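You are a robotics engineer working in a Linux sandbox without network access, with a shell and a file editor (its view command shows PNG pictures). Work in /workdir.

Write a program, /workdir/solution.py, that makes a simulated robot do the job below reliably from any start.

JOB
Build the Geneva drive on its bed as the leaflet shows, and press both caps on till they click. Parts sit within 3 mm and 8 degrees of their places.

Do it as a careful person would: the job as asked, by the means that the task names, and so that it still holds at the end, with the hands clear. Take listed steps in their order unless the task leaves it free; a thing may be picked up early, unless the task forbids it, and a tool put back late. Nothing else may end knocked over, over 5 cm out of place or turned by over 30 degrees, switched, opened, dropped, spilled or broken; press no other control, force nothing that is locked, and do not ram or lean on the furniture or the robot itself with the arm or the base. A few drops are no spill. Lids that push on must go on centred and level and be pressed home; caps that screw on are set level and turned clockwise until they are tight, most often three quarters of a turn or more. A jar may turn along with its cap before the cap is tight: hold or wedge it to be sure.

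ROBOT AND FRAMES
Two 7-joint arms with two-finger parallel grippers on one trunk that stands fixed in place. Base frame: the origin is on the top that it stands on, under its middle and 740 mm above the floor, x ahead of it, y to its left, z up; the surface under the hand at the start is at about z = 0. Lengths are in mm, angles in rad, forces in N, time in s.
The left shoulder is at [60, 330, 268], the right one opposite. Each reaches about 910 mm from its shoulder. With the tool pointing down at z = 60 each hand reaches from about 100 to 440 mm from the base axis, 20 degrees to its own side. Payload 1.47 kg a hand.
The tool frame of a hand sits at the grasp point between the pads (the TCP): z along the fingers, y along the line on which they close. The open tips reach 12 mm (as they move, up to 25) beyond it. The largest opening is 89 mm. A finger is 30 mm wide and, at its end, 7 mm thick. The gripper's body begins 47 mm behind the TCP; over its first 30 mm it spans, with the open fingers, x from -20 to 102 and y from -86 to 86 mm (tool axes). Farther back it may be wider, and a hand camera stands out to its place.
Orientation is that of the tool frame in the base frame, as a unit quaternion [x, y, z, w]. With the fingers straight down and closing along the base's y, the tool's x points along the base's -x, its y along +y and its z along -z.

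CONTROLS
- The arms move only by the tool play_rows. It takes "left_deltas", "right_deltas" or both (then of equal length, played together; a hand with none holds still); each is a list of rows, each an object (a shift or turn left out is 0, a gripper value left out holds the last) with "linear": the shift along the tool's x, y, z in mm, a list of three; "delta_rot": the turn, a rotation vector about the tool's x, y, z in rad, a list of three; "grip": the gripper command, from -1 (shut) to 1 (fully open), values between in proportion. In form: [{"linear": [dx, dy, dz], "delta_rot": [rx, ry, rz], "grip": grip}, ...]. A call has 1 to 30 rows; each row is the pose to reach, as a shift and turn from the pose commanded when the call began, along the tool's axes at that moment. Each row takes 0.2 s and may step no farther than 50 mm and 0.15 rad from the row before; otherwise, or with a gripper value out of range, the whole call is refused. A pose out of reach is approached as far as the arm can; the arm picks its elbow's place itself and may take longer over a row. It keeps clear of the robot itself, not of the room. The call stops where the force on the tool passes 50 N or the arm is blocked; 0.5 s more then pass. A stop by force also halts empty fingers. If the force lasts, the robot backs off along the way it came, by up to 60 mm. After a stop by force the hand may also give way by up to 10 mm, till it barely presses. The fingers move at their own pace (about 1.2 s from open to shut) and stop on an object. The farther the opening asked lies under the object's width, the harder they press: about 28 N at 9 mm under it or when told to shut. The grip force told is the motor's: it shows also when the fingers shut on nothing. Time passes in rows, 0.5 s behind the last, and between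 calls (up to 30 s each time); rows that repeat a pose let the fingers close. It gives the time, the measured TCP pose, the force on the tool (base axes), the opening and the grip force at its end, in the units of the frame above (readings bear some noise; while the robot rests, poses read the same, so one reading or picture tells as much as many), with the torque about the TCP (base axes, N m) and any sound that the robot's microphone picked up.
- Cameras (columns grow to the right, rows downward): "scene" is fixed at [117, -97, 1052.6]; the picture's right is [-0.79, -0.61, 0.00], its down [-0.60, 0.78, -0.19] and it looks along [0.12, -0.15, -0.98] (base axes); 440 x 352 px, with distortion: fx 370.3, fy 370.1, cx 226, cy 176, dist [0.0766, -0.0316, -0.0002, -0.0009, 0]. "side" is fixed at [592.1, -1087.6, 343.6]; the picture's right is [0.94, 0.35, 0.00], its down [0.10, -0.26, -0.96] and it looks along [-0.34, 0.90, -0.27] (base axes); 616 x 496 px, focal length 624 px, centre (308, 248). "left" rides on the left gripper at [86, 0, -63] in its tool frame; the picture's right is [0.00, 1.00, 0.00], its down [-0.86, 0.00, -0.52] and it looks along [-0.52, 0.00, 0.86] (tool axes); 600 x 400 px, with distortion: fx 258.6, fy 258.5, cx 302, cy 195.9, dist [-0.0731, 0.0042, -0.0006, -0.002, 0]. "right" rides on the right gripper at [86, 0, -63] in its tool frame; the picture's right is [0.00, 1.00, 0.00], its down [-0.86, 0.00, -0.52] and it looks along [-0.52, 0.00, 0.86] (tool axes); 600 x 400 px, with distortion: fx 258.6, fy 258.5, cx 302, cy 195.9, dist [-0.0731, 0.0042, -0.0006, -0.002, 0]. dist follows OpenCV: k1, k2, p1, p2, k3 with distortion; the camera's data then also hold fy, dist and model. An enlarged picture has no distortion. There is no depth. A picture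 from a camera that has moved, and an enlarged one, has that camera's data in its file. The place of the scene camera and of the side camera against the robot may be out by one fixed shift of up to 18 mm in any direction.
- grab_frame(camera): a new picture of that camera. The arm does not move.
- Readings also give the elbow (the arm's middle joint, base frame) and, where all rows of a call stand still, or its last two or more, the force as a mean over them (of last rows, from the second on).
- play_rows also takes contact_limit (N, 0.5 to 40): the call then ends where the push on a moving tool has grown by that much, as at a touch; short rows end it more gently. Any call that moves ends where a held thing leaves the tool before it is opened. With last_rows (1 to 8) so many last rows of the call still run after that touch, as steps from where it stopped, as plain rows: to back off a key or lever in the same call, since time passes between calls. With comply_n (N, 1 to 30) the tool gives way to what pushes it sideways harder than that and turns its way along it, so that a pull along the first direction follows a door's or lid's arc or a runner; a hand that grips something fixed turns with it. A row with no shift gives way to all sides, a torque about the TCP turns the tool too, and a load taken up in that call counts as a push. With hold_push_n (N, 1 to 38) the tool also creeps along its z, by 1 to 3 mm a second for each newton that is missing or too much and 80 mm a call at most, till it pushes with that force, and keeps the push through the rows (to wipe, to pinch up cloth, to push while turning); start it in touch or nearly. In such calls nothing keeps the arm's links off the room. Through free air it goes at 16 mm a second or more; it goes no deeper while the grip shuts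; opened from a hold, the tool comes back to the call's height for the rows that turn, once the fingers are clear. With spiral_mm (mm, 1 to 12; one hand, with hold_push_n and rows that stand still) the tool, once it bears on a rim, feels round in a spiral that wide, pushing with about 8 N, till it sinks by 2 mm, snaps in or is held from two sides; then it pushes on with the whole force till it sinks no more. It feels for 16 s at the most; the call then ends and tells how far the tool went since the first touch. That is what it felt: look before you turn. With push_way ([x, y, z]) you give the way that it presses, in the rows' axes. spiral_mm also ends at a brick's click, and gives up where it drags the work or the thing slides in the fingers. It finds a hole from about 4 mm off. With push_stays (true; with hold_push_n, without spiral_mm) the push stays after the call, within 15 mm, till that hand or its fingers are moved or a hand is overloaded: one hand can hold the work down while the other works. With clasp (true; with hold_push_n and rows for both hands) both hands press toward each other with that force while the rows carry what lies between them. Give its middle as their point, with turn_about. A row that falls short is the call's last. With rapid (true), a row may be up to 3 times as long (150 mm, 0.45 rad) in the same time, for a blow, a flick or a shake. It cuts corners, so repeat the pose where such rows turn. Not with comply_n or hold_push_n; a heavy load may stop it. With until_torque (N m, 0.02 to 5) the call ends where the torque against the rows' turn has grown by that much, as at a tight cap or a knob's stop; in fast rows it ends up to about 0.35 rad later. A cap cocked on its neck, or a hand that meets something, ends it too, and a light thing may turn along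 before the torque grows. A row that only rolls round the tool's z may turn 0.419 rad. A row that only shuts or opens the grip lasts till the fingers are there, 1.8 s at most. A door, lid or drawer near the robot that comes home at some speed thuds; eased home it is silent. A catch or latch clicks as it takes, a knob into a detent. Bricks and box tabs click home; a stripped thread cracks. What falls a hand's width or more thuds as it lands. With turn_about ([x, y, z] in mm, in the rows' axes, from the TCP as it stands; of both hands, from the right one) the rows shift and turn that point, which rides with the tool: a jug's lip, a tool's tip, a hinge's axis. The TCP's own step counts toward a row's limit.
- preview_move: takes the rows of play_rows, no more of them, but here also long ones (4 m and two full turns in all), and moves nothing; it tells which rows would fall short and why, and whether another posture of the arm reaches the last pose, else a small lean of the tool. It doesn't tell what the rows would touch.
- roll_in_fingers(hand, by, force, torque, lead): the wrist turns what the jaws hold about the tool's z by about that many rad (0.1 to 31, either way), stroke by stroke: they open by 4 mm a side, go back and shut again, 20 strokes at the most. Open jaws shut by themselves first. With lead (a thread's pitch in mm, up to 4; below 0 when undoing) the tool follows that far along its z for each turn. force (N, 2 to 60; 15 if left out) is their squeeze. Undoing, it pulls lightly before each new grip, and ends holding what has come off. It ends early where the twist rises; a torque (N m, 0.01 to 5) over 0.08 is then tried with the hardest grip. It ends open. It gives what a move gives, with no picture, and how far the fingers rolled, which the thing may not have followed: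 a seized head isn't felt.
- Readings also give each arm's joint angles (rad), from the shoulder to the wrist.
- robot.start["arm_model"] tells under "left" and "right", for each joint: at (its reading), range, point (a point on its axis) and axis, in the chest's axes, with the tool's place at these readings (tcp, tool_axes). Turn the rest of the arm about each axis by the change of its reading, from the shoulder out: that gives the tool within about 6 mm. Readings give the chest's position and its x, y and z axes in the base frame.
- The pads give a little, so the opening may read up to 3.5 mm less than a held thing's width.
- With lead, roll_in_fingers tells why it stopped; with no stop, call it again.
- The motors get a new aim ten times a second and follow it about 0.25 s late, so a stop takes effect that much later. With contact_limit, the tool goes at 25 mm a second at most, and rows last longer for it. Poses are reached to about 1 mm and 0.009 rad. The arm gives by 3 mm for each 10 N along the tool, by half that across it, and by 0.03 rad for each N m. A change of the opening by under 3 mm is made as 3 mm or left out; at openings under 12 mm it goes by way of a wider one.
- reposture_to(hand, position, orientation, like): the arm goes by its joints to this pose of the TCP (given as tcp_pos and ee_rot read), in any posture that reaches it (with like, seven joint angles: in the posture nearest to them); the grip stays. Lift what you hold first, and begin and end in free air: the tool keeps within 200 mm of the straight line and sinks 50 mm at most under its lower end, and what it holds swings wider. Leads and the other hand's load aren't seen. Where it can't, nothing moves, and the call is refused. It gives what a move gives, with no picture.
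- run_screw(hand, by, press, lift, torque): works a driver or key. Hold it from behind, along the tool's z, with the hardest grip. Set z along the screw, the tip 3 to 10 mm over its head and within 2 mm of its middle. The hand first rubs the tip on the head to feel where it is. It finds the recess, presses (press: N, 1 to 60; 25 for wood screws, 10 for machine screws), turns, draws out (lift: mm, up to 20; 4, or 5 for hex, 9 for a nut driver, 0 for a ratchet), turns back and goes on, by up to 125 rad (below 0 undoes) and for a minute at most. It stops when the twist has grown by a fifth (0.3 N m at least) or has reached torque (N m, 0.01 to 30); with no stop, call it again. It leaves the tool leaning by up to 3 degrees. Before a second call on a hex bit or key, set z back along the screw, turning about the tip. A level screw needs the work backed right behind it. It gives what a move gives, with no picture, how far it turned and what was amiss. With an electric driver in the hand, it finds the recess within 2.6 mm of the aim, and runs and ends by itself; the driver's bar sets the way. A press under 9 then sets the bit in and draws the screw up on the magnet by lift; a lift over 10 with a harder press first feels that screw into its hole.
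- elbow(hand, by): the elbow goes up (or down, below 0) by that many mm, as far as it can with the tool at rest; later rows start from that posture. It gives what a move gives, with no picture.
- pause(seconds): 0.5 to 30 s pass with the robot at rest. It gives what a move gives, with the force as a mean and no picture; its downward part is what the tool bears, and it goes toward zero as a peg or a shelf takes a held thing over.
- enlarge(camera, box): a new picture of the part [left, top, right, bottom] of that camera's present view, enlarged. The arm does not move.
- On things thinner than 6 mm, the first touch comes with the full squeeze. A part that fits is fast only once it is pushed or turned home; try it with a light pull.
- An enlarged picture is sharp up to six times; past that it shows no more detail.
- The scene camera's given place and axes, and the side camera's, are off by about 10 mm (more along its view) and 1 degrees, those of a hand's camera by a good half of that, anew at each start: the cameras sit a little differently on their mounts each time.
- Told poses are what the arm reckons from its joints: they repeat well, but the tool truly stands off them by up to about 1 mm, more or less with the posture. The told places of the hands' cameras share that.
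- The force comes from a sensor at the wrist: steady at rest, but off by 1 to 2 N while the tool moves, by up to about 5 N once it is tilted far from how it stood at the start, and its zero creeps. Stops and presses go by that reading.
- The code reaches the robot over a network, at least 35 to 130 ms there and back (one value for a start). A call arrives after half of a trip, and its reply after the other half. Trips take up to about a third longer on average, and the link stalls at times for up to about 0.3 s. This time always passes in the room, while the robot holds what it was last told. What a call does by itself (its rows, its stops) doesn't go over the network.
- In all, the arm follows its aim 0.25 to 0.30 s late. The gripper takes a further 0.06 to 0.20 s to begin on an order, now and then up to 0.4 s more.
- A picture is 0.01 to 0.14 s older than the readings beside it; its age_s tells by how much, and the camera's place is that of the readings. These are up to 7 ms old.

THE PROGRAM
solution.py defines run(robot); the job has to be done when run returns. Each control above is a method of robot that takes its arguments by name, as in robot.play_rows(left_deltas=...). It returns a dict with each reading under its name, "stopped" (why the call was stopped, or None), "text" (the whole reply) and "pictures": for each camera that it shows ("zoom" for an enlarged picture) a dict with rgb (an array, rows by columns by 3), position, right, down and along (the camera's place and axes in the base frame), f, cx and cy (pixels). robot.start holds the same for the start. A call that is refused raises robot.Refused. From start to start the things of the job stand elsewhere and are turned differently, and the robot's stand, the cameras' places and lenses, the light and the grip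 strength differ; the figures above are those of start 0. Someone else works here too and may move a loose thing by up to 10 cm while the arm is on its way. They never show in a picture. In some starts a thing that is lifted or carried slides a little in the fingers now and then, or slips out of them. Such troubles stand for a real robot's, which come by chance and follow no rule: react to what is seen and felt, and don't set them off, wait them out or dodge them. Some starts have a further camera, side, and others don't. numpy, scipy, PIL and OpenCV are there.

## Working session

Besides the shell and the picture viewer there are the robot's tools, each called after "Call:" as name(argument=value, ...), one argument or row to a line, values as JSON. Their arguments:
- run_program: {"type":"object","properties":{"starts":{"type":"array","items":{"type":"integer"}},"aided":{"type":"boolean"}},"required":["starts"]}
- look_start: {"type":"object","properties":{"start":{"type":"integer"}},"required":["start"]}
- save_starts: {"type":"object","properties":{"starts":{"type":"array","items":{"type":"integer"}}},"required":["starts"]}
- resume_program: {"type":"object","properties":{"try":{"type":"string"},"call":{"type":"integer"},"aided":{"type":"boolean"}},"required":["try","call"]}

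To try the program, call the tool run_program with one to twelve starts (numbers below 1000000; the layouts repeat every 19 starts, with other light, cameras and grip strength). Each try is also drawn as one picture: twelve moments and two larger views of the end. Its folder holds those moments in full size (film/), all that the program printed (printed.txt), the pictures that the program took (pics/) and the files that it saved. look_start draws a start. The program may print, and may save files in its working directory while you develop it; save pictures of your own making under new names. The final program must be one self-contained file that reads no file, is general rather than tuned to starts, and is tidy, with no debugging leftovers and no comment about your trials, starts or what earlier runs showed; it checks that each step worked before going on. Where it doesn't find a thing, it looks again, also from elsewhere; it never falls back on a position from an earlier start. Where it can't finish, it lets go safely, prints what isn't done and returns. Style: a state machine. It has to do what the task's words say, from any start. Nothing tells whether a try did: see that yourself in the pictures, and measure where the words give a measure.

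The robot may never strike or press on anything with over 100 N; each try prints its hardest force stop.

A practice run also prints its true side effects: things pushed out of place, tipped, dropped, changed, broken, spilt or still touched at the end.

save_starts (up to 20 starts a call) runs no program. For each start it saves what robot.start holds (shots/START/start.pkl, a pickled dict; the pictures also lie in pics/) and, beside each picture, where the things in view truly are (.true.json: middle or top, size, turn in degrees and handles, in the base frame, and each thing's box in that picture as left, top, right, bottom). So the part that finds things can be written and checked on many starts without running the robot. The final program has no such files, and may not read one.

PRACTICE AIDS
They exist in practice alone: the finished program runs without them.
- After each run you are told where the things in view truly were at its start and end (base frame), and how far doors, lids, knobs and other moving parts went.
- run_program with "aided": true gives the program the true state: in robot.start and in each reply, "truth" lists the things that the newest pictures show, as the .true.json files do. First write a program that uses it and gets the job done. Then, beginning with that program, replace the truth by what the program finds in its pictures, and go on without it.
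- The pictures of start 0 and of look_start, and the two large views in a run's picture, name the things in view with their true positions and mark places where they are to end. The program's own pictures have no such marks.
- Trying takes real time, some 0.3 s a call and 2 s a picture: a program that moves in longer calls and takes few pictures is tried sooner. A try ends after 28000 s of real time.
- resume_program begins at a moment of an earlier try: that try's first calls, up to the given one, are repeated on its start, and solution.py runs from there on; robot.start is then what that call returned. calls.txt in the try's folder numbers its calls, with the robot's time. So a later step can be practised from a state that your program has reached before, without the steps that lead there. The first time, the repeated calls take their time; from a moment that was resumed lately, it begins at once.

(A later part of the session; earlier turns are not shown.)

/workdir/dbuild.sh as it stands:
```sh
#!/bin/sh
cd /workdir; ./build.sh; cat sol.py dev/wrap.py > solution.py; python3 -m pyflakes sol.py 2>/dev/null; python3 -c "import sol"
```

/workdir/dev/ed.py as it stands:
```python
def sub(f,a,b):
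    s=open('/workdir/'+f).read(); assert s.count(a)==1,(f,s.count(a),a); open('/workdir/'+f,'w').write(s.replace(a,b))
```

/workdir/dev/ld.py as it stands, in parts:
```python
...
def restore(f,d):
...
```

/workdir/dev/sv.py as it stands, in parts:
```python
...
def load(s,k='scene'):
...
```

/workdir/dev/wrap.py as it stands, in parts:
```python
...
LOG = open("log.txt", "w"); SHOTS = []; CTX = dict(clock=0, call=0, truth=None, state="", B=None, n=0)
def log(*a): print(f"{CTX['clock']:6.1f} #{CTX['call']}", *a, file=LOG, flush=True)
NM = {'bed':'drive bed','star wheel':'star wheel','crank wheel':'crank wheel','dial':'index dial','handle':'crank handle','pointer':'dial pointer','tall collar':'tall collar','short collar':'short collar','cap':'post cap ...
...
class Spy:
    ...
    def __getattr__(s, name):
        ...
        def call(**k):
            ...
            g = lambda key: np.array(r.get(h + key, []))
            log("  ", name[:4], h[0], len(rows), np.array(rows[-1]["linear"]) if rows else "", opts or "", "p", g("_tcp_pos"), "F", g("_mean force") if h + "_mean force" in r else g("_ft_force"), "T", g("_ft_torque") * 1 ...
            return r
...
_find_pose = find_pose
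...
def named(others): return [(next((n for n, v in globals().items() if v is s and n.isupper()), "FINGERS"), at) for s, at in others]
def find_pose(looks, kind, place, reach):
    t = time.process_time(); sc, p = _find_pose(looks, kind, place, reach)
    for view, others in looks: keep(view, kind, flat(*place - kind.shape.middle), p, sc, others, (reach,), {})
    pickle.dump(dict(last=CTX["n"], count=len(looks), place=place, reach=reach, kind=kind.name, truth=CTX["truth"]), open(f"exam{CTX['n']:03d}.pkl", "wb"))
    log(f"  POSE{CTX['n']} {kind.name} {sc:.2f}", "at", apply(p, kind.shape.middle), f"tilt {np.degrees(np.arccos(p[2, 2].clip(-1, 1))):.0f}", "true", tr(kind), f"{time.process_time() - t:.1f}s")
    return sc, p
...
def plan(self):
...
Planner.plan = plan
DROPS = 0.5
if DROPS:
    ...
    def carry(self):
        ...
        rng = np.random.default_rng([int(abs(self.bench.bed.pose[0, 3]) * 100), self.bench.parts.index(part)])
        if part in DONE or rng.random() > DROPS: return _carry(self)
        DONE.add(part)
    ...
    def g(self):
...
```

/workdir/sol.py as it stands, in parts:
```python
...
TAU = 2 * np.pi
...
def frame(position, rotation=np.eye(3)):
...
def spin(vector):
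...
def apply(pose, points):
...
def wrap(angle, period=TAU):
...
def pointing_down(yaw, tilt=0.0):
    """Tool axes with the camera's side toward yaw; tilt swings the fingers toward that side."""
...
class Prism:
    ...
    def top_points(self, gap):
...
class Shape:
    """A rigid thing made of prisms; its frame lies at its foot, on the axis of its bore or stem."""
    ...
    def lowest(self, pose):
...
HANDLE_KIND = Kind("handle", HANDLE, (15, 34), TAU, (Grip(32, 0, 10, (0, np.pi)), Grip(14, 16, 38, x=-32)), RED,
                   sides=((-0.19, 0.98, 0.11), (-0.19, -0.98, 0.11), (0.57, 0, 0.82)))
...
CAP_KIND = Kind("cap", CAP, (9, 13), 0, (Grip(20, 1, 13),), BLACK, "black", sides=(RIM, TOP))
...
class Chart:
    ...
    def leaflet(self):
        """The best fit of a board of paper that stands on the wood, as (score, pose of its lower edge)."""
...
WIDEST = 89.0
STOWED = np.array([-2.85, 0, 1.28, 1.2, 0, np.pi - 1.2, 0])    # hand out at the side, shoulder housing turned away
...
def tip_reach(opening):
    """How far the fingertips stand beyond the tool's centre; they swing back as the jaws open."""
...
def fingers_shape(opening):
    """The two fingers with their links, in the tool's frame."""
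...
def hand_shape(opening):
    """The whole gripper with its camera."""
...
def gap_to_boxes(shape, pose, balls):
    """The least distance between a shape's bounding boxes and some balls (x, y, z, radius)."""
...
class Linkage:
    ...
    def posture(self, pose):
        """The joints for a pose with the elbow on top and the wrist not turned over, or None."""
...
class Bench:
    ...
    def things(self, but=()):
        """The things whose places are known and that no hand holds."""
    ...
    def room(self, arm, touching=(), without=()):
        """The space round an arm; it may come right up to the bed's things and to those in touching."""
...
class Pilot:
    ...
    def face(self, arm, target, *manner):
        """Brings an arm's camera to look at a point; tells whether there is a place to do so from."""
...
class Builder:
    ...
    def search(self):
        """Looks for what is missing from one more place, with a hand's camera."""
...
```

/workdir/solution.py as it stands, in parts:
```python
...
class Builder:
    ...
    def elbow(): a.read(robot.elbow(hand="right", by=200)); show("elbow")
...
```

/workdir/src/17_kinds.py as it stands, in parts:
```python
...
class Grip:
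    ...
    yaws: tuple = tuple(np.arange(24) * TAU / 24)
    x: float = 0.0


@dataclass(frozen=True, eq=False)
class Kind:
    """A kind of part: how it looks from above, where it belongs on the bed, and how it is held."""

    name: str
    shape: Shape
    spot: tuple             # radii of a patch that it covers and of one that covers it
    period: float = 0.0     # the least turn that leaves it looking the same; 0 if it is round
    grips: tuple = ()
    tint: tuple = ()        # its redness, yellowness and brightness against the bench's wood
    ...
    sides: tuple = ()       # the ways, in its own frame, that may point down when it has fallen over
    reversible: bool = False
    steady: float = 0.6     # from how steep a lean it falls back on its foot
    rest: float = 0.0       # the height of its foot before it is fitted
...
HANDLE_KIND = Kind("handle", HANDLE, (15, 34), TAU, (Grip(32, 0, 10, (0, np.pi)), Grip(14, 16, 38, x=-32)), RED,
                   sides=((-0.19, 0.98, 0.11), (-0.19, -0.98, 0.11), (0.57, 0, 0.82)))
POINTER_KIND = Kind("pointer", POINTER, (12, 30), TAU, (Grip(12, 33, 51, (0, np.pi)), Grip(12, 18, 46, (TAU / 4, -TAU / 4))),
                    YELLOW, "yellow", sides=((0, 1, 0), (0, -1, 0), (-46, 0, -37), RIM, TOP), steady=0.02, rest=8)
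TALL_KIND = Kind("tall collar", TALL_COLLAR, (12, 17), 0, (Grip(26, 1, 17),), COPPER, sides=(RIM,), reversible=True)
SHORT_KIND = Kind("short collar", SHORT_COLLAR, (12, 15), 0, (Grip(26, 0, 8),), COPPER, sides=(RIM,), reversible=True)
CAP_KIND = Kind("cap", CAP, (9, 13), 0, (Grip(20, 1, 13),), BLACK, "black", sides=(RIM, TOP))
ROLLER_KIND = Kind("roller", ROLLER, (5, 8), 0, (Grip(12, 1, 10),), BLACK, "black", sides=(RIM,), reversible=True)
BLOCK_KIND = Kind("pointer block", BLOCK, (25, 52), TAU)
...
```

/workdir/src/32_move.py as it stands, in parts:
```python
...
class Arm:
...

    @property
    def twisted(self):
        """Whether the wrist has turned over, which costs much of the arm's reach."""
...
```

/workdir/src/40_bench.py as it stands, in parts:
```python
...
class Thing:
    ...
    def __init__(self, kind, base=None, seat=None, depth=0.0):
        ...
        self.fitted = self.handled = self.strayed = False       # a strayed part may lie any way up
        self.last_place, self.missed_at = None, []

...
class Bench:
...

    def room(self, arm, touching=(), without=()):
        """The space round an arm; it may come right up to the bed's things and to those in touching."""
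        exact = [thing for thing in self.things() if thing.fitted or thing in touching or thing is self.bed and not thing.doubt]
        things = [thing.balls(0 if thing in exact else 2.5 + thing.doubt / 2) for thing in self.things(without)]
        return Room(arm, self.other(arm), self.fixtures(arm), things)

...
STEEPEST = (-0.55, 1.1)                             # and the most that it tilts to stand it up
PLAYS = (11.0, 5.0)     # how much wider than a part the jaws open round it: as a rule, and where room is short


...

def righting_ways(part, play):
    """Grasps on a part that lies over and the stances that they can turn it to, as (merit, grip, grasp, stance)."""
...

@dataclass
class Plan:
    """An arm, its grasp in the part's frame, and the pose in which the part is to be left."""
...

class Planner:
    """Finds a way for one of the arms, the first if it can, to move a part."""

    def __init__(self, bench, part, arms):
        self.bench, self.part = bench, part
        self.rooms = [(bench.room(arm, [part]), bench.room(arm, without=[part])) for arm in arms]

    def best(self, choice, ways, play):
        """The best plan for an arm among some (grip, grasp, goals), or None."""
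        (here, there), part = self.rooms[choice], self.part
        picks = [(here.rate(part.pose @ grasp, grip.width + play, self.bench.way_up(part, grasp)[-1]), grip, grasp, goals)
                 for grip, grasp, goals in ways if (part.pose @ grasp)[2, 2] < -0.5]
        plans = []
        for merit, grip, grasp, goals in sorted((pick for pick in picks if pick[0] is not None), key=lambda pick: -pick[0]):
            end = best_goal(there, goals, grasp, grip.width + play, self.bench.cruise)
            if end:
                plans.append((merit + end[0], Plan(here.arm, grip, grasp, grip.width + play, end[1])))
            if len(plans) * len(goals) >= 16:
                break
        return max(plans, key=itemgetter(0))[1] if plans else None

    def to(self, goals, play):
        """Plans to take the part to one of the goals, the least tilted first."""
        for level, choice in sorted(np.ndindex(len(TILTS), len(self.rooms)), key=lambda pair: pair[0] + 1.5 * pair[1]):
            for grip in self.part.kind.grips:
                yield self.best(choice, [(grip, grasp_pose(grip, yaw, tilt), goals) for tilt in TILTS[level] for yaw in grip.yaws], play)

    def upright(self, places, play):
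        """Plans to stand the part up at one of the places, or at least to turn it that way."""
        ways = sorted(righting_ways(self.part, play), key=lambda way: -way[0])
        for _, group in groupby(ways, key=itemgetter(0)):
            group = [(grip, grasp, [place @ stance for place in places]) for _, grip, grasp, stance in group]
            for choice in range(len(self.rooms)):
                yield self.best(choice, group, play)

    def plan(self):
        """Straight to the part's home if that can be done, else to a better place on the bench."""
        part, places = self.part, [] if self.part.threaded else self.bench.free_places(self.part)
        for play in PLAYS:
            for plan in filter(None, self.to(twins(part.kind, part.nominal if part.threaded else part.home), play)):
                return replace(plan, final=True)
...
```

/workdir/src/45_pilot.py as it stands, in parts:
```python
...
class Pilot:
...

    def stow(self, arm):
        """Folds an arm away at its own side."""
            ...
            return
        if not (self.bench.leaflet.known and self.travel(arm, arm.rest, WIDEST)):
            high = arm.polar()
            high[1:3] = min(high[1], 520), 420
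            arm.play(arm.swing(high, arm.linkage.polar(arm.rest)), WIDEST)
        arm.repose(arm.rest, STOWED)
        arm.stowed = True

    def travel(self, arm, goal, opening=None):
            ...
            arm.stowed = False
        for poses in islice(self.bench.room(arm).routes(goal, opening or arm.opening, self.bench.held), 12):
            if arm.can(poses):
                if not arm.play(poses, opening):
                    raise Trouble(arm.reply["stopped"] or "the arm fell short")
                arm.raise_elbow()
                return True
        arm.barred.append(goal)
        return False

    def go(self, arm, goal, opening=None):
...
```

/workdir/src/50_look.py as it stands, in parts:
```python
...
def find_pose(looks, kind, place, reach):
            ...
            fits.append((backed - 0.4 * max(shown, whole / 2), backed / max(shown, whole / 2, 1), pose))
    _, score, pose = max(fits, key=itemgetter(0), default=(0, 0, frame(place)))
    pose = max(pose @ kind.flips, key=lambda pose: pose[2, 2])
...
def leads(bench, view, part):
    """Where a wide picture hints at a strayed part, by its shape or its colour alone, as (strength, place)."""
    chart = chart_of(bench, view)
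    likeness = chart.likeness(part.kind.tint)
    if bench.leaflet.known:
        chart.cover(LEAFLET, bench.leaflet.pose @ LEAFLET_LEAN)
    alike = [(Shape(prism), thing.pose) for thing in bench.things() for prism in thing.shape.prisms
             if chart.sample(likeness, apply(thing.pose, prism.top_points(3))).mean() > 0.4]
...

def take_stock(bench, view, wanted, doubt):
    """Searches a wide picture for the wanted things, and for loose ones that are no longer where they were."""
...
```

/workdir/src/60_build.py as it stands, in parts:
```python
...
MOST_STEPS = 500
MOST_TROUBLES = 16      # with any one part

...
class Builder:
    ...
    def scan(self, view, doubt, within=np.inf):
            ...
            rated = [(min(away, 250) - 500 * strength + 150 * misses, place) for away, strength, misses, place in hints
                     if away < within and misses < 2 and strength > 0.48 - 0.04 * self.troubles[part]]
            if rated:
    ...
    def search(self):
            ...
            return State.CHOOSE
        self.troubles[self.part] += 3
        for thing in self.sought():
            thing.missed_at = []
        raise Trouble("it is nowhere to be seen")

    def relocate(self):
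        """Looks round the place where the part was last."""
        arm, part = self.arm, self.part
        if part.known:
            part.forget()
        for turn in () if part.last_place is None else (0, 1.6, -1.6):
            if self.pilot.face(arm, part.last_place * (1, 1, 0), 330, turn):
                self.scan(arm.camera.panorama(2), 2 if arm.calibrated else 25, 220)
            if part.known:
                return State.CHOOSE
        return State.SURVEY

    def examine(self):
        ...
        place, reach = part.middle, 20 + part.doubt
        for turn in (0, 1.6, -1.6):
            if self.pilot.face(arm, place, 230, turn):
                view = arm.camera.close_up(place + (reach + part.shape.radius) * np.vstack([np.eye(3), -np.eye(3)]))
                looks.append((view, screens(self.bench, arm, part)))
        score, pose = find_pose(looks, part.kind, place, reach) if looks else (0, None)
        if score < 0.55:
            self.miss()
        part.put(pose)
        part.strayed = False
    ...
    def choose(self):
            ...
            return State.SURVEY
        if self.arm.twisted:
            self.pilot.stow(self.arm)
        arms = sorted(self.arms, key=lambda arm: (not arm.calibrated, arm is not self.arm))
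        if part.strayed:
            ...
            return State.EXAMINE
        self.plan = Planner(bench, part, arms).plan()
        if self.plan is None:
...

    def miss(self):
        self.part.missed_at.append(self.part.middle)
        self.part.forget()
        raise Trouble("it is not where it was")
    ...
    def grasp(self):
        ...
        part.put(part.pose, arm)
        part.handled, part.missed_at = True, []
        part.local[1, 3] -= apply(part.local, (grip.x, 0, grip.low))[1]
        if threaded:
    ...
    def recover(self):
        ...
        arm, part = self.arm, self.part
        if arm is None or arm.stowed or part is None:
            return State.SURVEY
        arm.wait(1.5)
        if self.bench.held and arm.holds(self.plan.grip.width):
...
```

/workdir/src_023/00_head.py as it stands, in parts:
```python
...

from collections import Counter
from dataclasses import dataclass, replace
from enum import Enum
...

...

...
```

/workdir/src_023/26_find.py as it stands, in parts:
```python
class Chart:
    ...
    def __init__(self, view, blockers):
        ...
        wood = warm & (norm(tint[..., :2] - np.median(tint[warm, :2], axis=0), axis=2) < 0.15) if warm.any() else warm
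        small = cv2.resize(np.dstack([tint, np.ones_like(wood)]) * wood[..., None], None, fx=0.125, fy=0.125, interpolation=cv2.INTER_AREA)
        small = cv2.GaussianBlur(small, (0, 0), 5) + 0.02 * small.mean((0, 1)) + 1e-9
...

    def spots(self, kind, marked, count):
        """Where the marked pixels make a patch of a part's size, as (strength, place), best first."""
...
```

Call:
resume_program(
  try="024_start43",
  call=234,
)

```text
start 43: the program ran to its end; ended at 408 s after 29 calls; force stops 0; side effects: gd roller is still touched; picture: runs/027_start43/film.png
truly, at the start (base frame, mm): drive bed middle [355.0, -192.0, 38.0], turned -38.0 degrees; short collar middle [132.0, -224.0, 4.0], turned 40.0 degrees; tall collar middle [491.0, -535.0, 9.0], turned -8.0 degrees; crank wheel middle [185.0, 142.0, 22.0], turned 68.0 degrees; pin roller middle [196.0, -121.0, 5.0], turned 161.0 degrees; star wheel middle [590.0, -249.0, 17.0], turned 139.0 degrees; crank handle middle [125.0, 17.0, 20.0], turned 62.0 degrees; index dial middle [413.0, -425.0, 5.0], turned 171.0 degrees; dial pointer middle [271.0, 53.0, 34.0], turned -59.0 degrees; post cap middle [216.0, -236.0, 8.0], turned 35.0 degrees; post cap middle [529.0, -363.0, 8.0], turned 3.0 degrees; leaflet middle [551.0, 66.0, 133.0], turned -43.0 degrees; pointer block middle [271.0, 55.0, 11.0], turned -59.0 degrees
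truly, at the end (base frame, mm): drive bed middle [355.0, -192.0, 38.0], turned -38.0 degrees; tall collar middle [369.0, -203.0, 24.0], turned 44.0 degrees; crank wheel middle [314.0, -160.0, 45.0], turned 142.0 degrees; pin roller middle [327.0, -179.0, 119.0], turned 150.0 degrees; star wheel middle [590.0, -249.0, 17.0], turned 139.0 degrees; crank handle middle [125.0, 17.0, 20.0], turned 62.0 degrees; index dial middle [413.0, -425.0, 5.0], turned 171.0 degrees; dial pointer middle [271.0, 53.0, 34.0], turned -59.0 degrees; post cap middle [216.0, -236.0, 8.0], turned 35.0 degrees; post cap middle [529.0, -363.0, 8.0], turned 3.0 degrees; pointer block middle [271.0, 55.0, 11.0], turned -59.0 degrees; leaflet middle [551.0, 66.0, 133.0], turned -43.0 degrees
elbow 351.6 [ 1.28 -0.55 -0.35  2.85 -0.18  0.88] [ 0.96 -0.52]
tilt 353.0 [ 1.69 -0.31 -0.71  2.7   0.33  0.67] [ 0.99 -0.23]
tilt 354.5 [ 1.9   0.27 -0.92  2.31  1.13  1.2 ] [1.02 0.16]
tilt 356.0 [ 1.68  0.61 -0.69  1.97  1.33  1.62] [1.09 0.49]
elbow 357.3 [ 1.29  0.5  -0.23  1.99  1.17  1.42] [1.09 0.49]
back 361.0 [ 1.25 -0.04 -0.05  2.37 -0.01  0.82] [ 1.2  -0.04]
elbow 361.9 [ 1.25 -0.04 -0.05  2.37 -0.01  0.82] [ 1.2  -0.05]
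repo 362.8 [ 1.25 -0.04 -0.05  2.37 -0.01  0.82] [ 1.2  -0.05]
[0.1 0.  0. ]
swing 365.1 [ 0.78 -0.05 -0.42  2.36 -0.03  0.82] [ 0.35 -0.04]
swing 368.1 [ 0.29 -0.06 -0.78  2.36 -0.06  0.83] [-0.49 -0.04]
swing 369.1 [ 0.23 -0.06 -0.83  2.36 -0.06  0.83] [-0.6  -0.04]
elbow 370.1 [ 0.23 -0.06 -0.83  2.36 -0.06  0.82] [-0.6  -0.04]
repo 372.7 [-0.55 -0.04 -0.05  2.36  0.    0.82] [-0.6  -0.04]
[ 0.3 -0.3 -0.4]
in 376.6 [ 0.5  -0.74  0.53  2.85  0.42  0.99] [ 1.   -0.65]
elbow 377.8 [ 0.78 -0.67  0.24  2.87  0.19  0.93] [ 1.   -0.65]
out 380.2 [ 0.4  -0.16  0.09  2.48  0.02  0.81] [ 0.49 -0.16]
out 382.5 [ 0.12  0.24 -0.15  2.01  0.05  0.9 ] [-0.02  0.23]
out 385.5 [-0.3   0.66 -0.32  1.4   0.21  1.11] [-0.53  0.64]
out 386.5 [-0.39  0.73 -0.33  1.28  0.24  1.17] [-0.6   0.71]
elbow 387.5 [-0.39  0.73 -0.33  1.27  0.24  1.17] [-0.6   0.71]
yaw 395.1 [ 0.04  0.23  0.49  2.06 -0.14  0.89] [0.5 0.2]
elbow 396.1 [ 0.04  0.23  0.49  2.06 -0.14  0.89] [0.5 0.2]
yaw2 398.8 [ 0.1   0.05  0.4   2.26 -0.03  0.84] [0.5  0.04]
yaw2 401.4 [ 0.09 -0.13  0.41  2.45  0.07  0.82] [ 0.5  -0.12]
yaw2 404.1 [-0.02 -0.34  0.52  2.62  0.23  0.84] [ 0.5 -0.3]
yaw2 406.3 [-0.14 -0.58  0.65  2.74  0.43  0.92] [ 0.5  -0.47]
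elbow 407.7 [ 0.34 -0.48  0.16  2.76  0.1   0.85] [ 0.5  -0.47]
```

```bash
cd /workdir
cat > /tmp/e4.py <<'EOF'
import sys; sys.path.insert(0,'dev')
from ed import sub
s=open('src/32_move.py').read()
s=s[:s.index('    @property\n    def twisted')]+'''    def straighten(self):
        """Brings the elbow and the shoulder back to their usual posture, with the tool at rest."""
        usual, forward = self.linkage.posture(self.pose), self.linkage.forward
        if usual is None or forward(usual)[1][3, 2] > forward(self.joints)[1][3, 2] + 10:
            self.read(self.robot.elbow(hand=self.side, by=200))
        if usual is not None and abs(self.joints[2]) > 0.3:
            if norm((forward((self.joints + usual) / 2)[0] - forward(self.joints)[0])[:3, 3]) < 9:
                with suppress(self.robot.Refused):
                    self.repose(self.pose, usual)

    def follow(self, poses, opening=None):
        """Runs a long way in stretches, since the posture drifts as it goes; tells whether it got there."""
        for stretch in np.array_split(np.array(poses), -(-len(poses) // 12)):
            if not self.play(stretch, opening):
                return False
            self.straighten()
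        return True

    @property
    def contorted(self):
        """Whether the shoulder or the wrist has turned over, so that the links aren't where they are planned to be."""
        return abs(self.joints[2]) > 1.5 or abs(self.joints[4]) > 2.1
'''
open('src/32_move.py','w').write(s)
sub('src/00_head.py','from dataclasses','from contextlib import suppress\nfrom dataclasses')
sub('src/45_pilot.py','''        if not (self.bench.leaflet.known and self.travel(arm, arm.rest, WIDEST)):
            high = arm.polar()
            high[1:3] = min(high[1], 520), 420
            arm.play(arm.swing(high, arm.linkage.polar(arm.rest)), WIDEST)
        arm.repose(arm.rest, STOWED)
        arm.stowed = True
''','''        high = arm.polar()
        high[1:3] = min(high[1], 520), 420
        arm.follow(self.bench.leaflet.known and self.route(arm, arm.rest) or arm.swing(high, arm.linkage.polar(arm.rest)))
        arm.repose(arm.rest, STOWED)
        arm.stowed = True
''')
sub('src/45_pilot.py','''    def stow(self, arm):''','''    def route(self, arm, goal, opening=None):
        """A clear way to a pose that the robot agrees to, or None."""
        routes = self.bench.room(arm).routes(goal, opening or arm.opening, self.bench.held)
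        return next(filter(arm.can, islice(routes, 12)), None)

    def stow(self, arm):''')
sub('src/45_pilot.py','''        for poses in islice(self.bench.room(arm).routes(goal, opening or arm.opening, self.bench.held), 12):
            if arm.can(poses):
                if not arm.play(poses, opening):
                    raise Trouble(arm.reply["stopped"] or "the arm fell short")
                arm.raise_elbow()
                return True
        arm.barred.append(goal)
        return False
''','''        poses = self.route(arm, goal, opening)
        if poses is None:
            arm.barred.append(goal)
            return False
        arrived, reason = arm.follow(poses, opening), arm.reply["stopped"]
        if arm.contorted and not reason:
            self.stow(arm)
        if arm.stowed or not arrived:
            raise Trouble(reason or "the arm fell short")
        return True
''')
sub('src/60_build.py','''        if self.arm.twisted:
            self.pilot.stow(self.arm)
''','')
sub('src/60_build.py','''        if arm is None or arm.stowed or part is None:
            return State.SURVEY
''','''        if part is None or arm.stowed and not self.bench.held:
            return State.SURVEY
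''')
sub('dev/wrap.py','''f"q5 {g('_joint angles')[4]:.1f}" if abs(g("_joint angles")[4]) > 0.6 else ""''','''f"q {g('_joint angles')[:6]}" if abs(g("_joint angles")[[2, 4]]).max() > 0.6 else ""''')
EOF
python3 /tmp/e4.py; ./dbuild.sh
```

```text
(no output)
```

```bash
cd /workdir; cat > /tmp/e5.py <<'EOF'
import sys; sys.path.insert(0,'dev')
from ed import sub
sub('src/26_find.py','''        small = cv2.resize(np.dstack([tint''','''        self.wood = wood
        small = cv2.resize(np.dstack([tint''')
sub('src/26_find.py','''    def spots(self, kind''','''    def cover_beyond(self):
        """Takes what lies beyond the bench's edge out of the search."""
        wood = cv2.findNonZero(cv2.erode(np.uint8(self.wood), np.ones((9, 9))))
        if wood is not None:
            self.seen &= cv2.fillConvexPoly(np.zeros_like(self.seen), cv2.convexHull(wood), 1)

    def spots(self, kind''')
s=open('src/50_look.py').read()
a=s.index('    alike = [(Shape(prism)'); b=s.index('def take_stock')
s=s[:a]+'''    pieces = [(prism, thing.pose) for thing in bench.things([bench.block]) for prism in thing.shape.prisms]
    for prism, pose in [piece for piece in pieces if chart.sample(likeness, apply(piece[1], piece[0].top_points(3))).mean() > 0.4]:
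        chart.cover(Shape(prism), pose)
    found = [(0.55 * strength, place) for strength, place in chart.spots(kind, likeness, 6)]
    for prism, pose in pieces:
        chart.cover(Shape(prism), pose)
    chart.cover_beyond()
    found += chart.spots(kind, likeness, 6)
    return found + [(score + 0.3, apply(pose, part.shape.middle)) for score, pose in chart.candidates(part.kind) if score > 0.53]


'''+s[b:]
open('src/50_look.py','w').write(s)
sub('src/50_look.py','''    chart = chart_of(bench, view)
    likeness = chart.likeness(part.kind.tint)
''','''    chart, (inner, outer) = chart_of(bench, view), part.kind.spot
    kind = replace(part.kind, spot=(min(inner, 7) if part.kind.sides else inner, outer), rest=0)
    likeness = chart.likeness(kind.tint)
''')
EOF
python3 /tmp/e5.py; ./dbuild.sh; python3 dev/ld.py '02[34]_*' | cut -c1-150
```

```text
192 pictures; visible 180
best false pct [0.35 0.45 0.61 0.83 1.06]
true pct [0.   0.3  0.65 0.9  1.01]
023:23:037 short collar H 1 [207. -91.   4.] 0.69| 1.06[ 221 -105]
023:33:011 short collar H 1 [266. 134.   4.] 0.42| 0.83[ 478 -451]
023:33:056 short collar H 0 [266. 134.   4.] 0.00| 0.33[ 466 -280] 0.84[ 476 -448]
023:33:069 short collar S 1 [266. 134.   4.] 0.21| 0.31[188  54] 0.87[ 475 -449]
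024:33:260 cap H 1 [ 343. -311.   23.] 0.37| 0.42[  98 -604] 0.40[-232 -448] 0.36[ 336 -320]
024:33:276 cap H 1 [ 343. -311.   23.] 0.40| 0.45[ 100 -604] 0.39[-230 -444] 0.38[-116 -686]
024:33:278 cap H 1 [ 343. -311.   23.] 0.00| 0.50[ 474 -452] 0.44[ 414 -398] 0.43[ 300 -380]
024:38:041 crank wheel H 1 [173.  -5.  22.] 0.00| 0.50[ 316 -160] 0.31[-100 -306] 0.89[ 314 -158]
024:38:126 pointer H 0 [ 49. 137.   6.] 0.00| 0.85[437 354]
024:39:066 roller H 1 [ 313. -423.   36.] 0.00| 0.43[ 318 -226] 0.38[ 308 -210] 0.36[ 254 -654]
024:41:082 star wheel H 1 [ 339. -274.   36.] 0.36| 
024:41:151 pointer H 1 [ 254. -100.    6.] 0.37| 0.41[ 366 -186] 0.40[ 328 -206]
024:44:109 cap H 1 [ 462. -501.   10.] 0.28| 0.41[-170 -348] 0.40[ 208 -208] 0.30[-198 -328]
024:44:110 cap H 1 [ 462. -501.   10.] 0.48| 0.69[346 -14]
024:44:112 cap H 0 [ 462. -501.   10.] 0.00| 0.46[ 198 -232] 0.41[ 242 -194] 0.38[ 130 -244]
024:44:153 cap H 1 [ 462. -501.   10.] 0.33| 0.40[ 206 -208]
024:46:130 pointer H 1 [ 295. -123.   25.] 0.35| 
024:46:131 pointer H 1 [ 295. -123.   25.] 0.26| 0.39[524 -24] 0.34[566 -28] 0.35[ 334 -136]
```

```bash
cd /workdir; cat > /tmp/e6.py <<'EOF'
import sys; sys.path.insert(0,'dev')
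from ed import sub
s=open('src/40_bench.py').read()
a=s.index('def righting_ways'); b=s.index('@dataclass\nclass Plan')
s=s[:a]+'''def lying_ways(part, play):
    """Grasps on a part that lies over, with stances to leave it in, as (merit, grip, grasp, stance).

    Best is to stand it up; next, to turn it part of the way; last, to take it as it lies to where there is more room.
    """
    kind, floor = part.kind, part.shape.lowest(part.pose)
    holds = [(grip, flip[:3, :3]) for grip in kind.grips for flip in kind.flips] + [(grip, spin((TAU / 4, 0, 0))) for grip in kind.pinches]
    for (grip, base, yaw), pick in product([(*hold, yaw) for hold in holds for yaw in hold[0].yaws], PICKS):
        ahead, aside, up = part.pose[2, :3] @ base @ spin((0, 0, yaw))
        tilt = wrap(np.arctan2(-ahead, up) - 0.3) + 0.3 + pick
        axes, end = base @ pointing_down(yaw, tilt), np.clip(tilt, *STEEPEST)
        short = abs(tilt - end)
        aims = [(60, part.pose[:3, :3]), (3 * short + (10 + 20 * short) * (short > kind.steady), pointing_down(yaw, end) @ axes.T)]
        for (cost, rotation), along in product(aims[:1 + (grip in kind.grips)], (-11, -8, -4, 0, 4, 8, 11)):
            for deep in (7, 5, 3.5, 2.5) if abs(aside) < 0.72 else ():
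                grasp = frame(grip.middle - axes @ (along, 0, tip_reach(grip.width) - deep), axes)
                if fingers_shape(grip.width).lowest(part.pose @ grasp) > floor + 1.2:
                    stance = stance_for(part, rotation, grasp, grip.width + play)
                    if part.shape.lowest(stance) < 2.5:
                        yield round(min(15 - abs(along), 1.5 * deep, 7) - 10 * abs(aside) - cost), grip, grasp, stance
                        break


'''+s[b:]
open('src/40_bench.py','w').write(s)
sub('src/40_bench.py','sorted(righting_ways(self.part, play)','sorted(lying_ways(self.part, play)')
sub('src/40_bench.py','"""Plans to stand the part up at one of the places, or at least to turn it that way."""','"""Plans to take a part that lies over to one of the places, and stand it up there if that can be done."""')
sub('src/17_kinds.py','''    x: float = 0.0

''','''    x: float = 0.0

    @property
    def middle(self):
        return np.array([self.x, 0, (self.low + self.high) / 2])


def pinch(low, high, x=0.0):
    """A grip on a part's lower and upper faces."""
    return Grip(high - low, low, high, (0, np.pi), x)

''')
sub('src/17_kinds.py','''    reversible: bool = False
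''','''    pinches: tuple = ()     # further grips for when it has
    reversible: bool = False
''')
sub('src/17_kinds.py','(0.57, 0, 0.82)))','(0.57, 0, 0.82)), pinches=(pinch(0, 10), pinch(0, 40, -32)))')
sub('src/17_kinds.py','''YELLOW, "yellow", sides=((0, 1, 0), (0, -1, 0), (-46, 0, -37), RIM, TOP), steady=0.02, rest=8)''','''YELLOW, "yellow", ((0, 1, 0), (0, -1, 0), (-46, 0, -37), RIM, TOP), (pinch(46, 51, -25), pinch(0, 51)),
                    steady=0.02, rest=8)''')
sub('src/17_kinds.py','(Grip(26, 1, 17),), COPPER, sides=(RIM,), ','(Grip(26, 1, 17),), COPPER, "any", (RIM,), (pinch(0, 17),), ')
sub('src/17_kinds.py','(Grip(26, 0, 8),), COPPER, sides=(RIM,), ','(Grip(26, 0, 8),), COPPER, "any", (RIM,), (pinch(0, 8),), ')
sub('src/17_kinds.py','"black", sides=(RIM, TOP))','"black", (RIM, TOP), (pinch(0, 15),))')
sub('src/17_kinds.py','"black", sides=(RIM,), ','"black", (RIM,), (pinch(0, 10),), ')
sub('src/60_build.py','apply(part.local, (grip.x, 0, grip.low))[1]','apply(part.local, grip.middle)[1]')
sub('src/50_look.py','bench.things([bench.block]) for prism','bench.things([bench.block] * (part.kind is POINTER_KIND)) for prism')
# search rounds
sub('src/60_build.py','strength > 0.48 - 0.04 * self.troubles[part]]','strength > 0.48 - 0.2 * part.searches]')
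sub('src/40_bench.py','self.last_place, self.missed_at = None, []','self.last_place, self.missed_at, self.searches = None, [], 0')
sub('src/60_build.py','''        self.troubles[self.part] += 3
        for thing in self.sought():
            thing.missed_at = []
''','''        lost = self.part or self.bench.bed
        lost.missed_at, lost.searches = [], lost.searches + 1
        self.troubles[self.part] += 4
''')
sub('src/60_build.py','part.handled, part.missed_at = True, []','part.handled, part.missed_at, part.searches = True, [], 0')
sub('src/60_build.py','''        if part.known:
            part.forget()
        for turn in () if part.last_place is None else (0, 1.6, -1.6):
''','''        if part.known:
            part.forget()
        if part.last_place is None:
            return State.SURVEY
        if norm((part.last_place - apply(part.home, part.shape.middle))[:2]) < 10 and not part.misses(part.last_place):
            part.put(part.home)
            return State.CHOOSE
        for turn in (0, 1.6, -1.6):
''')
sub('src/60_build.py','"""Looks round the place where the part was last."""','"""Looks round the place where the part was last; from over its home it may have dropped into it."""')
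sub('src/60_build.py','''        for turn in (0, 1.6, -1.6):
            if self.pilot.face(arm, place, 230, turn):
''','''        for turn in (0, 1.6, -1.6, 0.7, -0.7, 2.5, -2.5):
            if len(looks) < 3 and self.pilot.face(arm, place, 230, turn):
''')
sub('src/60_build.py','''        score, pose = find_pose(looks, part.kind, place, reach) if looks else (0, None)
        if score < 0.55:
            self.miss()
''','''        score, pose = find_pose(looks, part.kind, part.pose, reach) if looks else (0, None)
        if score < (0.55 if len(looks) > 1 else 0.7) - 0.04 * max(part.searches - 1, 0):
            self.miss(2)
''')
sub('src/60_build.py','''    def miss(self):
        self.part.missed_at.append(self.part.middle)
''','''    def miss(self, weight=1):
        self.part.missed_at += [self.part.middle] * weight
''')
sub('src/50_look.py','''def find_pose(looks, kind, place, reach):
    """The best fit to several (view, screens) of a part that lies anyhow near a place, as (score, pose)."""
    shape, views, fits = kind.shape, [view for view, _ in looks], []
    for pose in [pose for view in views for pose in guesses(view, kind, place, reach)]:
''','''def find_pose(looks, kind, near, reach):
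    """The best fit to several (view, screens) of a part that lies anyhow near a pose, as (score, pose)."""
    shape, views, fits = kind.shape, [view for view, _ in looks], []
    for pose in [near] + [pose for view in views for pose in guesses(view, kind, apply(near, shape.middle), reach)]:
''')
sub('src/50_look.py','default=(0, 0, frame(place))','default=(0, 0, near)')
sub('src/60_build.py','MOST_TROUBLES = 16 ','MOST_TROUBLES = 24 ')
sub('dev/wrap.py','''def find_pose(looks, kind, place, reach):
    t = time.process_time(); sc, p = _find_pose(looks, kind, place, reach)''','''def find_pose(looks, kind, near, reach):
    place = apply(near, kind.shape.middle); t = time.process_time(); sc, p = _find_pose(looks, kind, near, reach)''')
EOF
python3 /tmp/e6.py; ./dbuild.sh; cat > dev/pp.py <<'EOF'
from ld import *
dg=lambda c:np.degrees(np.arccos(np.clip(c,-1,1)))
for a in sys.argv[1:]:
    r,s,n=a.split(':'); f=f'runs/{r}_start{s}/plan{int(n):04d}.pkl'; d=pickle.load(open(f,'rb')); B,arms=restore(f,d); p=B.parts[d['part']]; t0=time.time()
    pl=Planner(B,p,[B.main_arm,B.other(B.main_arm)]).plan()
    print(a,p.kind.name,'NONE' if pl is None else f"{pl.arm.side[0]}{'F' if pl.final else ''} w{pl.grip.width} o{pl.opening} {dg(-(p.pose@pl.grasp)[2,2]):.0f}>{dg(-(pl.goal@pl.grasp)[2,2]):.0f} p{dg(pl.goal[2,2]):.0f} z{p.shape.lowest(pl.goal):.1f}",f'{time.time()-t0:.0f}s')
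EOF
python3 dev/pp.py 024:39:591 024:39:608 024:41:668 024:41:685 024:41:702 024:41:720; (python3 dev/upt.py 0 > /tmp/u0.txt &); python3 dev/upt.py 3 | grep -v "^3 pointer"; sleep 5; grep "handle\|roller" /tmp/u0.txt
```

```text
024:39:591 pointer NONE 1s
024:39:608 pointer NONE 1s
024:41:668 pointer r w5 o16.0 1>1 p89 z0.2 1s
024:41:685 pointer r w5 o16.0 10>10 p83 z0.0 1s
024:41:702 pointer r w5 o16.0 1>1 p89 z0.1 1s
024:41:720 pointer r w5 o16.0 0>0 p90 z-0.0 1s
3 roller (1, 0, 0) r 0>63 p27 z1.3 0s | r 0>0 p90 z0.0 1s | r 0>63 p27 z1.3 0s | r 0>0 p90 z0.0 1s
3 cap (1, 0, 0) r 0>63 p27 z2.2 0s | r 0>63 p27 z2.2 0s | r 0>63 p27 z2.2 0s | r 0>63 p27 z2.2 0s
3 cap (0, 0, 1) r 7>63 p110 z0.2 1s | r 7>63 p110 z0.2 1s | r 7>63 p110 z0.0 1s | r 7>63 p110 z-0.0 1s
3 short collar (1, 0, 0) r 0>63 p27 z0.7 0s | r 0>63 p27 z0.7 0s | r 0>63 p153 z0.7 0s | r 0>63 p153 z0.7 0s
3 tall collar (1, 0, 0) r 17>63 p10 z0.0 0s | r 34>32 p24 z1.1 1s | r 17>63 p170 z0.0 0s | r 34>32 p156 z2.0 1s
3 handle (-0.19, 0.98, 0.11) r 18>18 p96 z0.0 1s | r 30>32 p94 z0.0 1s | r 13>32 p72 z0.0 1s | l 8>63 p26 z0.0 1s
3 handle (-0.19, -0.98, 0.11) r 30>32 p94 z0.0 1s | r 18>18 p96 z0.0 1s | l 8>63 p26 z0.0 0s | r 13>32 p72 z0.0 1s
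3 handle (0.57, 0, 0.82) r 29>63 p54 z0.3 0s | r 29>63 p54 z0.3 0s | r 17>63 p99 z0.0 1s | r 17>63 p99 z0.0 1s
0 roller (1, 0, 0) r 0>63 p27 z1.3 0s | r 0>63 p27 z1.3 0s | r 0>63 p153 z2.2 0s | r 0>63 p153 z2.2 0s
0 handle (-0.19, 0.98, 0.11) r 29>29 p96 z0.0 1s | r 18>18 p96 z0.0 1s | r 30>32 p94 z0.0 1s | r 11>63 p33 z0.0 0s
0 handle (-0.19, -0.98, 0.11) r 18>32 p82 z-0.0 1s | r 29>29 p96 z0.0 1s | l 8>63 p26 z0.0 0s | r 11>63 p33 z0.0 0s
0 handle (0.57, 0, 0.82) r 29>63 p54 z0.0 0s | r 29>63 p54 z0.3 0s | r 52>32 p62 z1.7 1s | r 29>29 p145 z0.0 1s
```

```bash
cd /workdir; cat > /tmp/e7.py <<'EOF'
import sys; sys.path.insert(0,'dev')
from ed import sub
s=open('src/40_bench.py').read()
a=s.index('        for (cost, rotation), along in product(aims'); b=s.index('@dataclass\nclass Plan')
s=s[:a]+'''        for along, deep in product((-11, -8, -4, 0, 4, 8, 11), (2.5, 3.5, 5, 7)) if abs(aside) < 0.72 else ():
            grasp = frame(grip.middle - axes @ (along, 0, tip_reach(grip.width) - deep), axes)
            if fingers_shape(grip.width).lowest(part.pose @ grasp) > floor + 1.2:
                for cost, rotation in aims[:1 + (grip in kind.grips)]:
                    stance = stance_for(part, rotation, grasp, grip.width + play)
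                    if part.shape.lowest(stance) < 2.5:
                        yield round(min(15 - abs(along), 1.5 * deep, 7) - 10 * abs(aside) - cost), grip, grasp, stance


'''+s[b:]
open('src/40_bench.py','w').write(s)
EOF
python3 /tmp/e7.py; ./dbuild.sh; cat > dev/q2.py <<'EOF'
from ld import *
r,s,n=sys.argv[1].split(':'); f=f'runs/{r}_start{s}/plan{int(n):04d}.pkl'; d=pickle.load(open(f,'rb')); B,arms=restore(f,d); p=B.parts[d['part']]
print(B.leaflet.doubt,apply(inv(B.leaflet.pose),p.middle))
for a in arms:
      here=B.room(a,[p]); best={}
      for m,grip,grasp,stance in lying_ways(p,5):
        t=p.pose@grasp; key=(grip.width,*a.linkage.polar(t)[[3,5]].round(1).tolist()); g=here.gap(t,grip.width+5)
        if key not in best or g>best[key][0]: best[key]=(g,t,B.way_up(p,grasp)[-1],grip)
      for key,(g,t,up,grip) in best.items():
        h=hand_shape(round(grip.width+5))
        if g>-8: print(a.side[0],key,round(g,1),'fix',round(gap_to_boxes(h,t,B.fixtures(a))),'own',round(gap_to_boxes(h,t,p.balls(0)),1),here.reaches(t,12),here.reaches(up,12),here.rate(t,grip.width+5,up))
EOF
python3 dev/q2.py 024:39:591
```

```text
6 [-69.35 -46.32   7.15]
r (12, 0.4, 0.3) -3.2 fix -2 own -3.2 True True None
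r (12, 0.4, 0.6) -2.2 fix 0 own -0.5 False True None
r (12, 0.4, 0.9) -2.2 fix 7 own 2.5 False True None
r (12, -2.8, -0.5) -2.1 fix -1 own -1.0 True True None
r (12, -2.8, -0.3) -3.2 fix 0 own -3.2 True True None
r (12, -2.7, -0.1) -2.2 fix 6 own 2.5 True True None
r (12, -2.8, -0.1) -2.2 fix 2 own -0.6 True True None
r (12, -2.7, -0.0) -2.2 fix 13 own 2.5 True True None
r (12, -2.8, -0.0) -2.2 fix 3 own -1.2 True True None
r (5, -1.3, -0.1) -7.4 fix -7 own 2.5 True True None
r (5, -1.2, 0.0) -7.2 fix -7 own 2.5 True True None
r (5, -1.3, 0.0) -6.9 fix -7 own 2.5 True True None
r (5, -1.2, 0.3) -5.0 fix -4 own 0.3 True True None
r (5, -1.3, 0.6) -4.0 fix 1 own 2.5 True True None
r (5, -1.2, 0.6) -4.0 fix -1 own 0.9 True True None
r (5, -1.3, 0.9) -6.0 fix 1 own 2.5 True True None
r (5, 1.9, -0.5) -4.0 fix -1 own 1.4 True True None
r (5, 1.9, -0.3) -5.0 fix -4 own 0.3 True True None
r (5, 1.9, -0.1) -6.0 fix -6 own 2.5 True True None
r (5, 1.9, -0.0) -6.9 fix -7 own 2.5 True True None
r (51, -1.2, -0.1) -5.6 fix -6 own 2.5 True True None
r (51, -1.2, 0.0) -5.3 fix -5 own 2.5 True True None
r (51, -1.2, 0.6) -4.9 fix -5 own 2.5 True True None
r (51, 2.0, -0.5) -5.7 fix -6 own 2.5 True True None
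r (51, 2.0, -0.1) -8.0 fix -8 own 2.5 True True None
r (51, 1.9, -0.0) -5.3 fix -5 own 2.5 True True None
r (51, 2.0, -0.0) -7.3 fix -7 own 2.5 True True None
l (12, 1.9, 0.3) -3.2 fix -2 own -3.2 True True None
l (12, 1.9, 0.6) -2.2 fix 0 own -0.5 True True None
l (12, 2.0, 0.9) -2.2 fix 7 own 2.5 True True None
l (12, -1.2, -0.5) -2.1 fix -1 own -1.0 True True None
l (12, -1.2, -0.3) -3.2 fix 0 own -3.2 True True None
l (12, -1.2, -0.1) -2.2 fix 2 own -0.6 True True None
l (12, -1.2, -0.0) -2.2 fix 13 own 2.5 True True None
l (5, 0.4, -0.1) -7.4 fix -7 own 2.5 True True None
l (5, 0.4, 0.0) -6.9 fix -7 own 2.5 True True None
l (5, 0.4, 0.3) -5.0 fix -4 own 0.3 True True None
l (5, 0.4, 0.6) -4.0 fix -1 own 0.9 False True None
l (5, 0.4, 0.9) -6.0 fix 1 own 2.5 False True None
l (5, -2.8, -0.5) -4.0 fix -1 own 1.4 True True None
l (5, -2.8, -0.3) -5.0 fix -4 own 0.3 True True None
l (5, -2.8, -0.1) -6.0 fix -6 own 2.5 True True None
l (5, -2.8, -0.0) -6.9 fix -7 own 2.5 True True None
l (51, 0.4, -0.1) -5.6 fix -6 own 2.5 True True None
l (51, 0.4, 0.0) -5.3 fix -5 own 2.5 True True None
l (51, 0.4, 0.6) -4.9 fix -5 own 2.5 False True None
l (51, -2.8, -0.5) -5.7 fix -6 own 2.5 True True None
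l (51, -2.8, -0.1) -8.0 fix -8 own 2.5 True True None
l (51, -2.8, -0.0) -5.3 fix -5 own 2.5 True True None
```

```bash
cd /workdir; cat > /tmp/e8.py <<'EOF'
import sys; sys.path.insert(0,'dev')
from ed import sub
s=open('src/40_bench.py').read()
a=s.index('class Planner:')
s=s[:a]+'''class Planner:
    """Finds a way for one of the arms, the first if it can, to move a part; a tight plan keeps less clearance."""

    def __init__(self, bench, part, arms, tight=False):
        self.bench, self.part = bench, part
        self.play = 5.0 if tight else 11.0      # how much wider than the part the jaws open
        self.rooms = [(bench.room(arm, [part], margin=-0.5 if tight else 2.5), bench.room(arm, without=[part])) for arm in arms]

    def best(self, choice, ways):
        """The best plan for an arm among some (grip, grasp, goals), or None."""
        (here, there), part = self.rooms[choice], self.part
        picks = [(here.rate(part.pose @ grasp, grip.width + self.play, self.bench.way_up(part, grasp)[-1]), grip, grasp, goals)
                 for grip, grasp, goals in ways if (part.pose @ grasp)[2, 2] < -0.5]
        plans = []
        for merit, grip, grasp, goals in sorted((pick for pick in picks if pick[0] is not None), key=lambda pick: -pick[0]):
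            end = best_goal(there, goals, grasp, grip.width + self.play, self.bench.cruise)
            if end:
                plans.append((merit + end[0], Plan(here.arm, grip, grasp, grip.width + self.play, end[1])))
            if len(plans) * len(goals) >= 16:
                break
        return max(plans, key=itemgetter(0))[1] if plans else None

    def to(self, goals):
        """Plans to take the part to one of the goals, the least tilted first."""
        for level, choice in sorted(np.ndindex(len(TILTS), len(self.rooms)), key=lambda pair: pair[0] + 1.5 * pair[1]):
            for grip in self.part.kind.grips:
                yield self.best(choice, [(grip, grasp_pose(grip, yaw, tilt), goals) for tilt in TILTS[level] for yaw in grip.yaws])

    def upright(self, places):
        """Plans to take a part that lies over to one of the places, and stand it up there if that can be done."""
        ways = sorted(lying_ways(self.part, self.play), key=lambda way: -way[0])
        for _, group in groupby(ways, key=itemgetter(0)):
            group = [(grip, grasp, [place @ stance for place in places]) for _, grip, grasp, stance in group]
            for choice in range(len(self.rooms)):
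                yield self.best(choice, group)

    def plan(self):
        """Straight to the part's home if that can be done, else to a better place on the bench."""
        part = self.part
        for plan in filter(None, self.to(twins(part.kind, part.nominal if part.threaded else part.home))):
            return replace(plan, final=True)
        places = [] if part.threaded else self.bench.free_places(part)
        return next(filter(None, self.to(places) if part.pose[2, 2] > 0.75 else self.upright(places)), None)
'''
open('src/40_bench.py','w').write(s)
sub('src/40_bench.py','''PLAYS = (11.0, 5.0)     # how much wider than a part the jaws open round it: as a rule, and where room is short
''','')
sub('src/40_bench.py','def room(self, arm, touching=(), without=()):','def room(self, arm, touching=(), without=(), margin=2.5):')
sub('src/40_bench.py','0 if thing in exact else 2.5 + thing.doubt / 2','0 if thing in exact else margin + thing.doubt / 2')
sub('src/40_bench.py','self.fixtures(arm), things)','self.fixtures(arm) + (0, 0, 0, 2 * margin - 5), things)')
sub('src/60_build.py','self.plan = Planner(bench, part, arms).plan()','self.plan = Planner(bench, part, arms).plan() or Planner(bench, part, arms, tight=True).plan()')
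for f in ('dev/pp.py','dev/upt.py'):
    sub(f,'pl=Planner(B,p,[B.main_arm,B.other(B.main_arm)]).plan()','o_=[B.main_arm,B.other(B.main_arm)]; pl=Planner(B,p,o_).plan() or Planner(B,p,o_,True).plan()')
EOF
python3 /tmp/e8.py; ./dbuild.sh; python3 dev/pp.py 024:39:591 024:39:608 024:39:625 024:39:642;  python3 dev/upt.py 3 | grep "handle"
```

```text
024:39:591 pointer l w12 o17.0 1>32 p57 z-0.0 2s
024:39:608 pointer r w51 o56.0 2>2 p88 z0.0 2s
024:39:625 pointer l w12 o17.0 1>32 p57 z-0.0 1s
024:39:642 pointer r w51 o56.0 1>1 p89 z0.0 2s
3 handle (-0.19, 0.98, 0.11) r 18>18 p96 z0.0 1s | r 30>32 p94 z0.0 1s | r 20>63 p51 z0.0 1s | l 8>63 p26 z0.0 1s
3 handle (-0.19, -0.98, 0.11) r 30>32 p94 z0.0 1s | r 18>18 p96 z0.0 2s | l 8>63 p26 z0.0 0s | r 20>63 p51 z0.0 1s
3 handle (0.57, 0, 0.82) r 29>63 p54 z0.3 0s | r 29>63 p54 z0.3 0s | r 17>63 p99 z0.0 2s | r 17>63 p99 z0.0 3s
```

```bash
cd /workdir; cat > /tmp/e9.py <<'EOF'
import sys; sys.path.insert(0,'dev')
from ed import sub
sub('src/40_bench.py','without=(), margin=2.5):','without=(), leeway=0.0):')
sub('src/40_bench.py','margin + thing.doubt / 2','2.5 - leeway + thing.doubt / 2')
sub('src/40_bench.py','self.fixtures(arm) + (0, 0, 0, 2 * margin - 5)','self.fixtures(arm) - (0, 0, 0, 2 * leeway)')
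sub('src/40_bench.py','margin=-0.5 if tight else 2.5','leeway=3.0 * tight')
sub('dev/wrap.py','''def log(*a): print(''','''_print = print
def print(*a, **k):
    if k or not str(a[0])[:5].isupper(): _print(*a, **k)
def log(*a): print(''')
sub('dev/wrap.py','DROPS = 0.5','DROPS = 0.4')
sub('dev/wrap.py','rng.random() > DROPS','rng.random() > DROPS * (2 if part.kind in (POINTER_KIND, CAP_KIND, HANDLE_KIND) else 0.7)')
EOF
python3 /tmp/e9.py; ./dbuild.sh; cp -r src src_028
```

```text
(no output)
```

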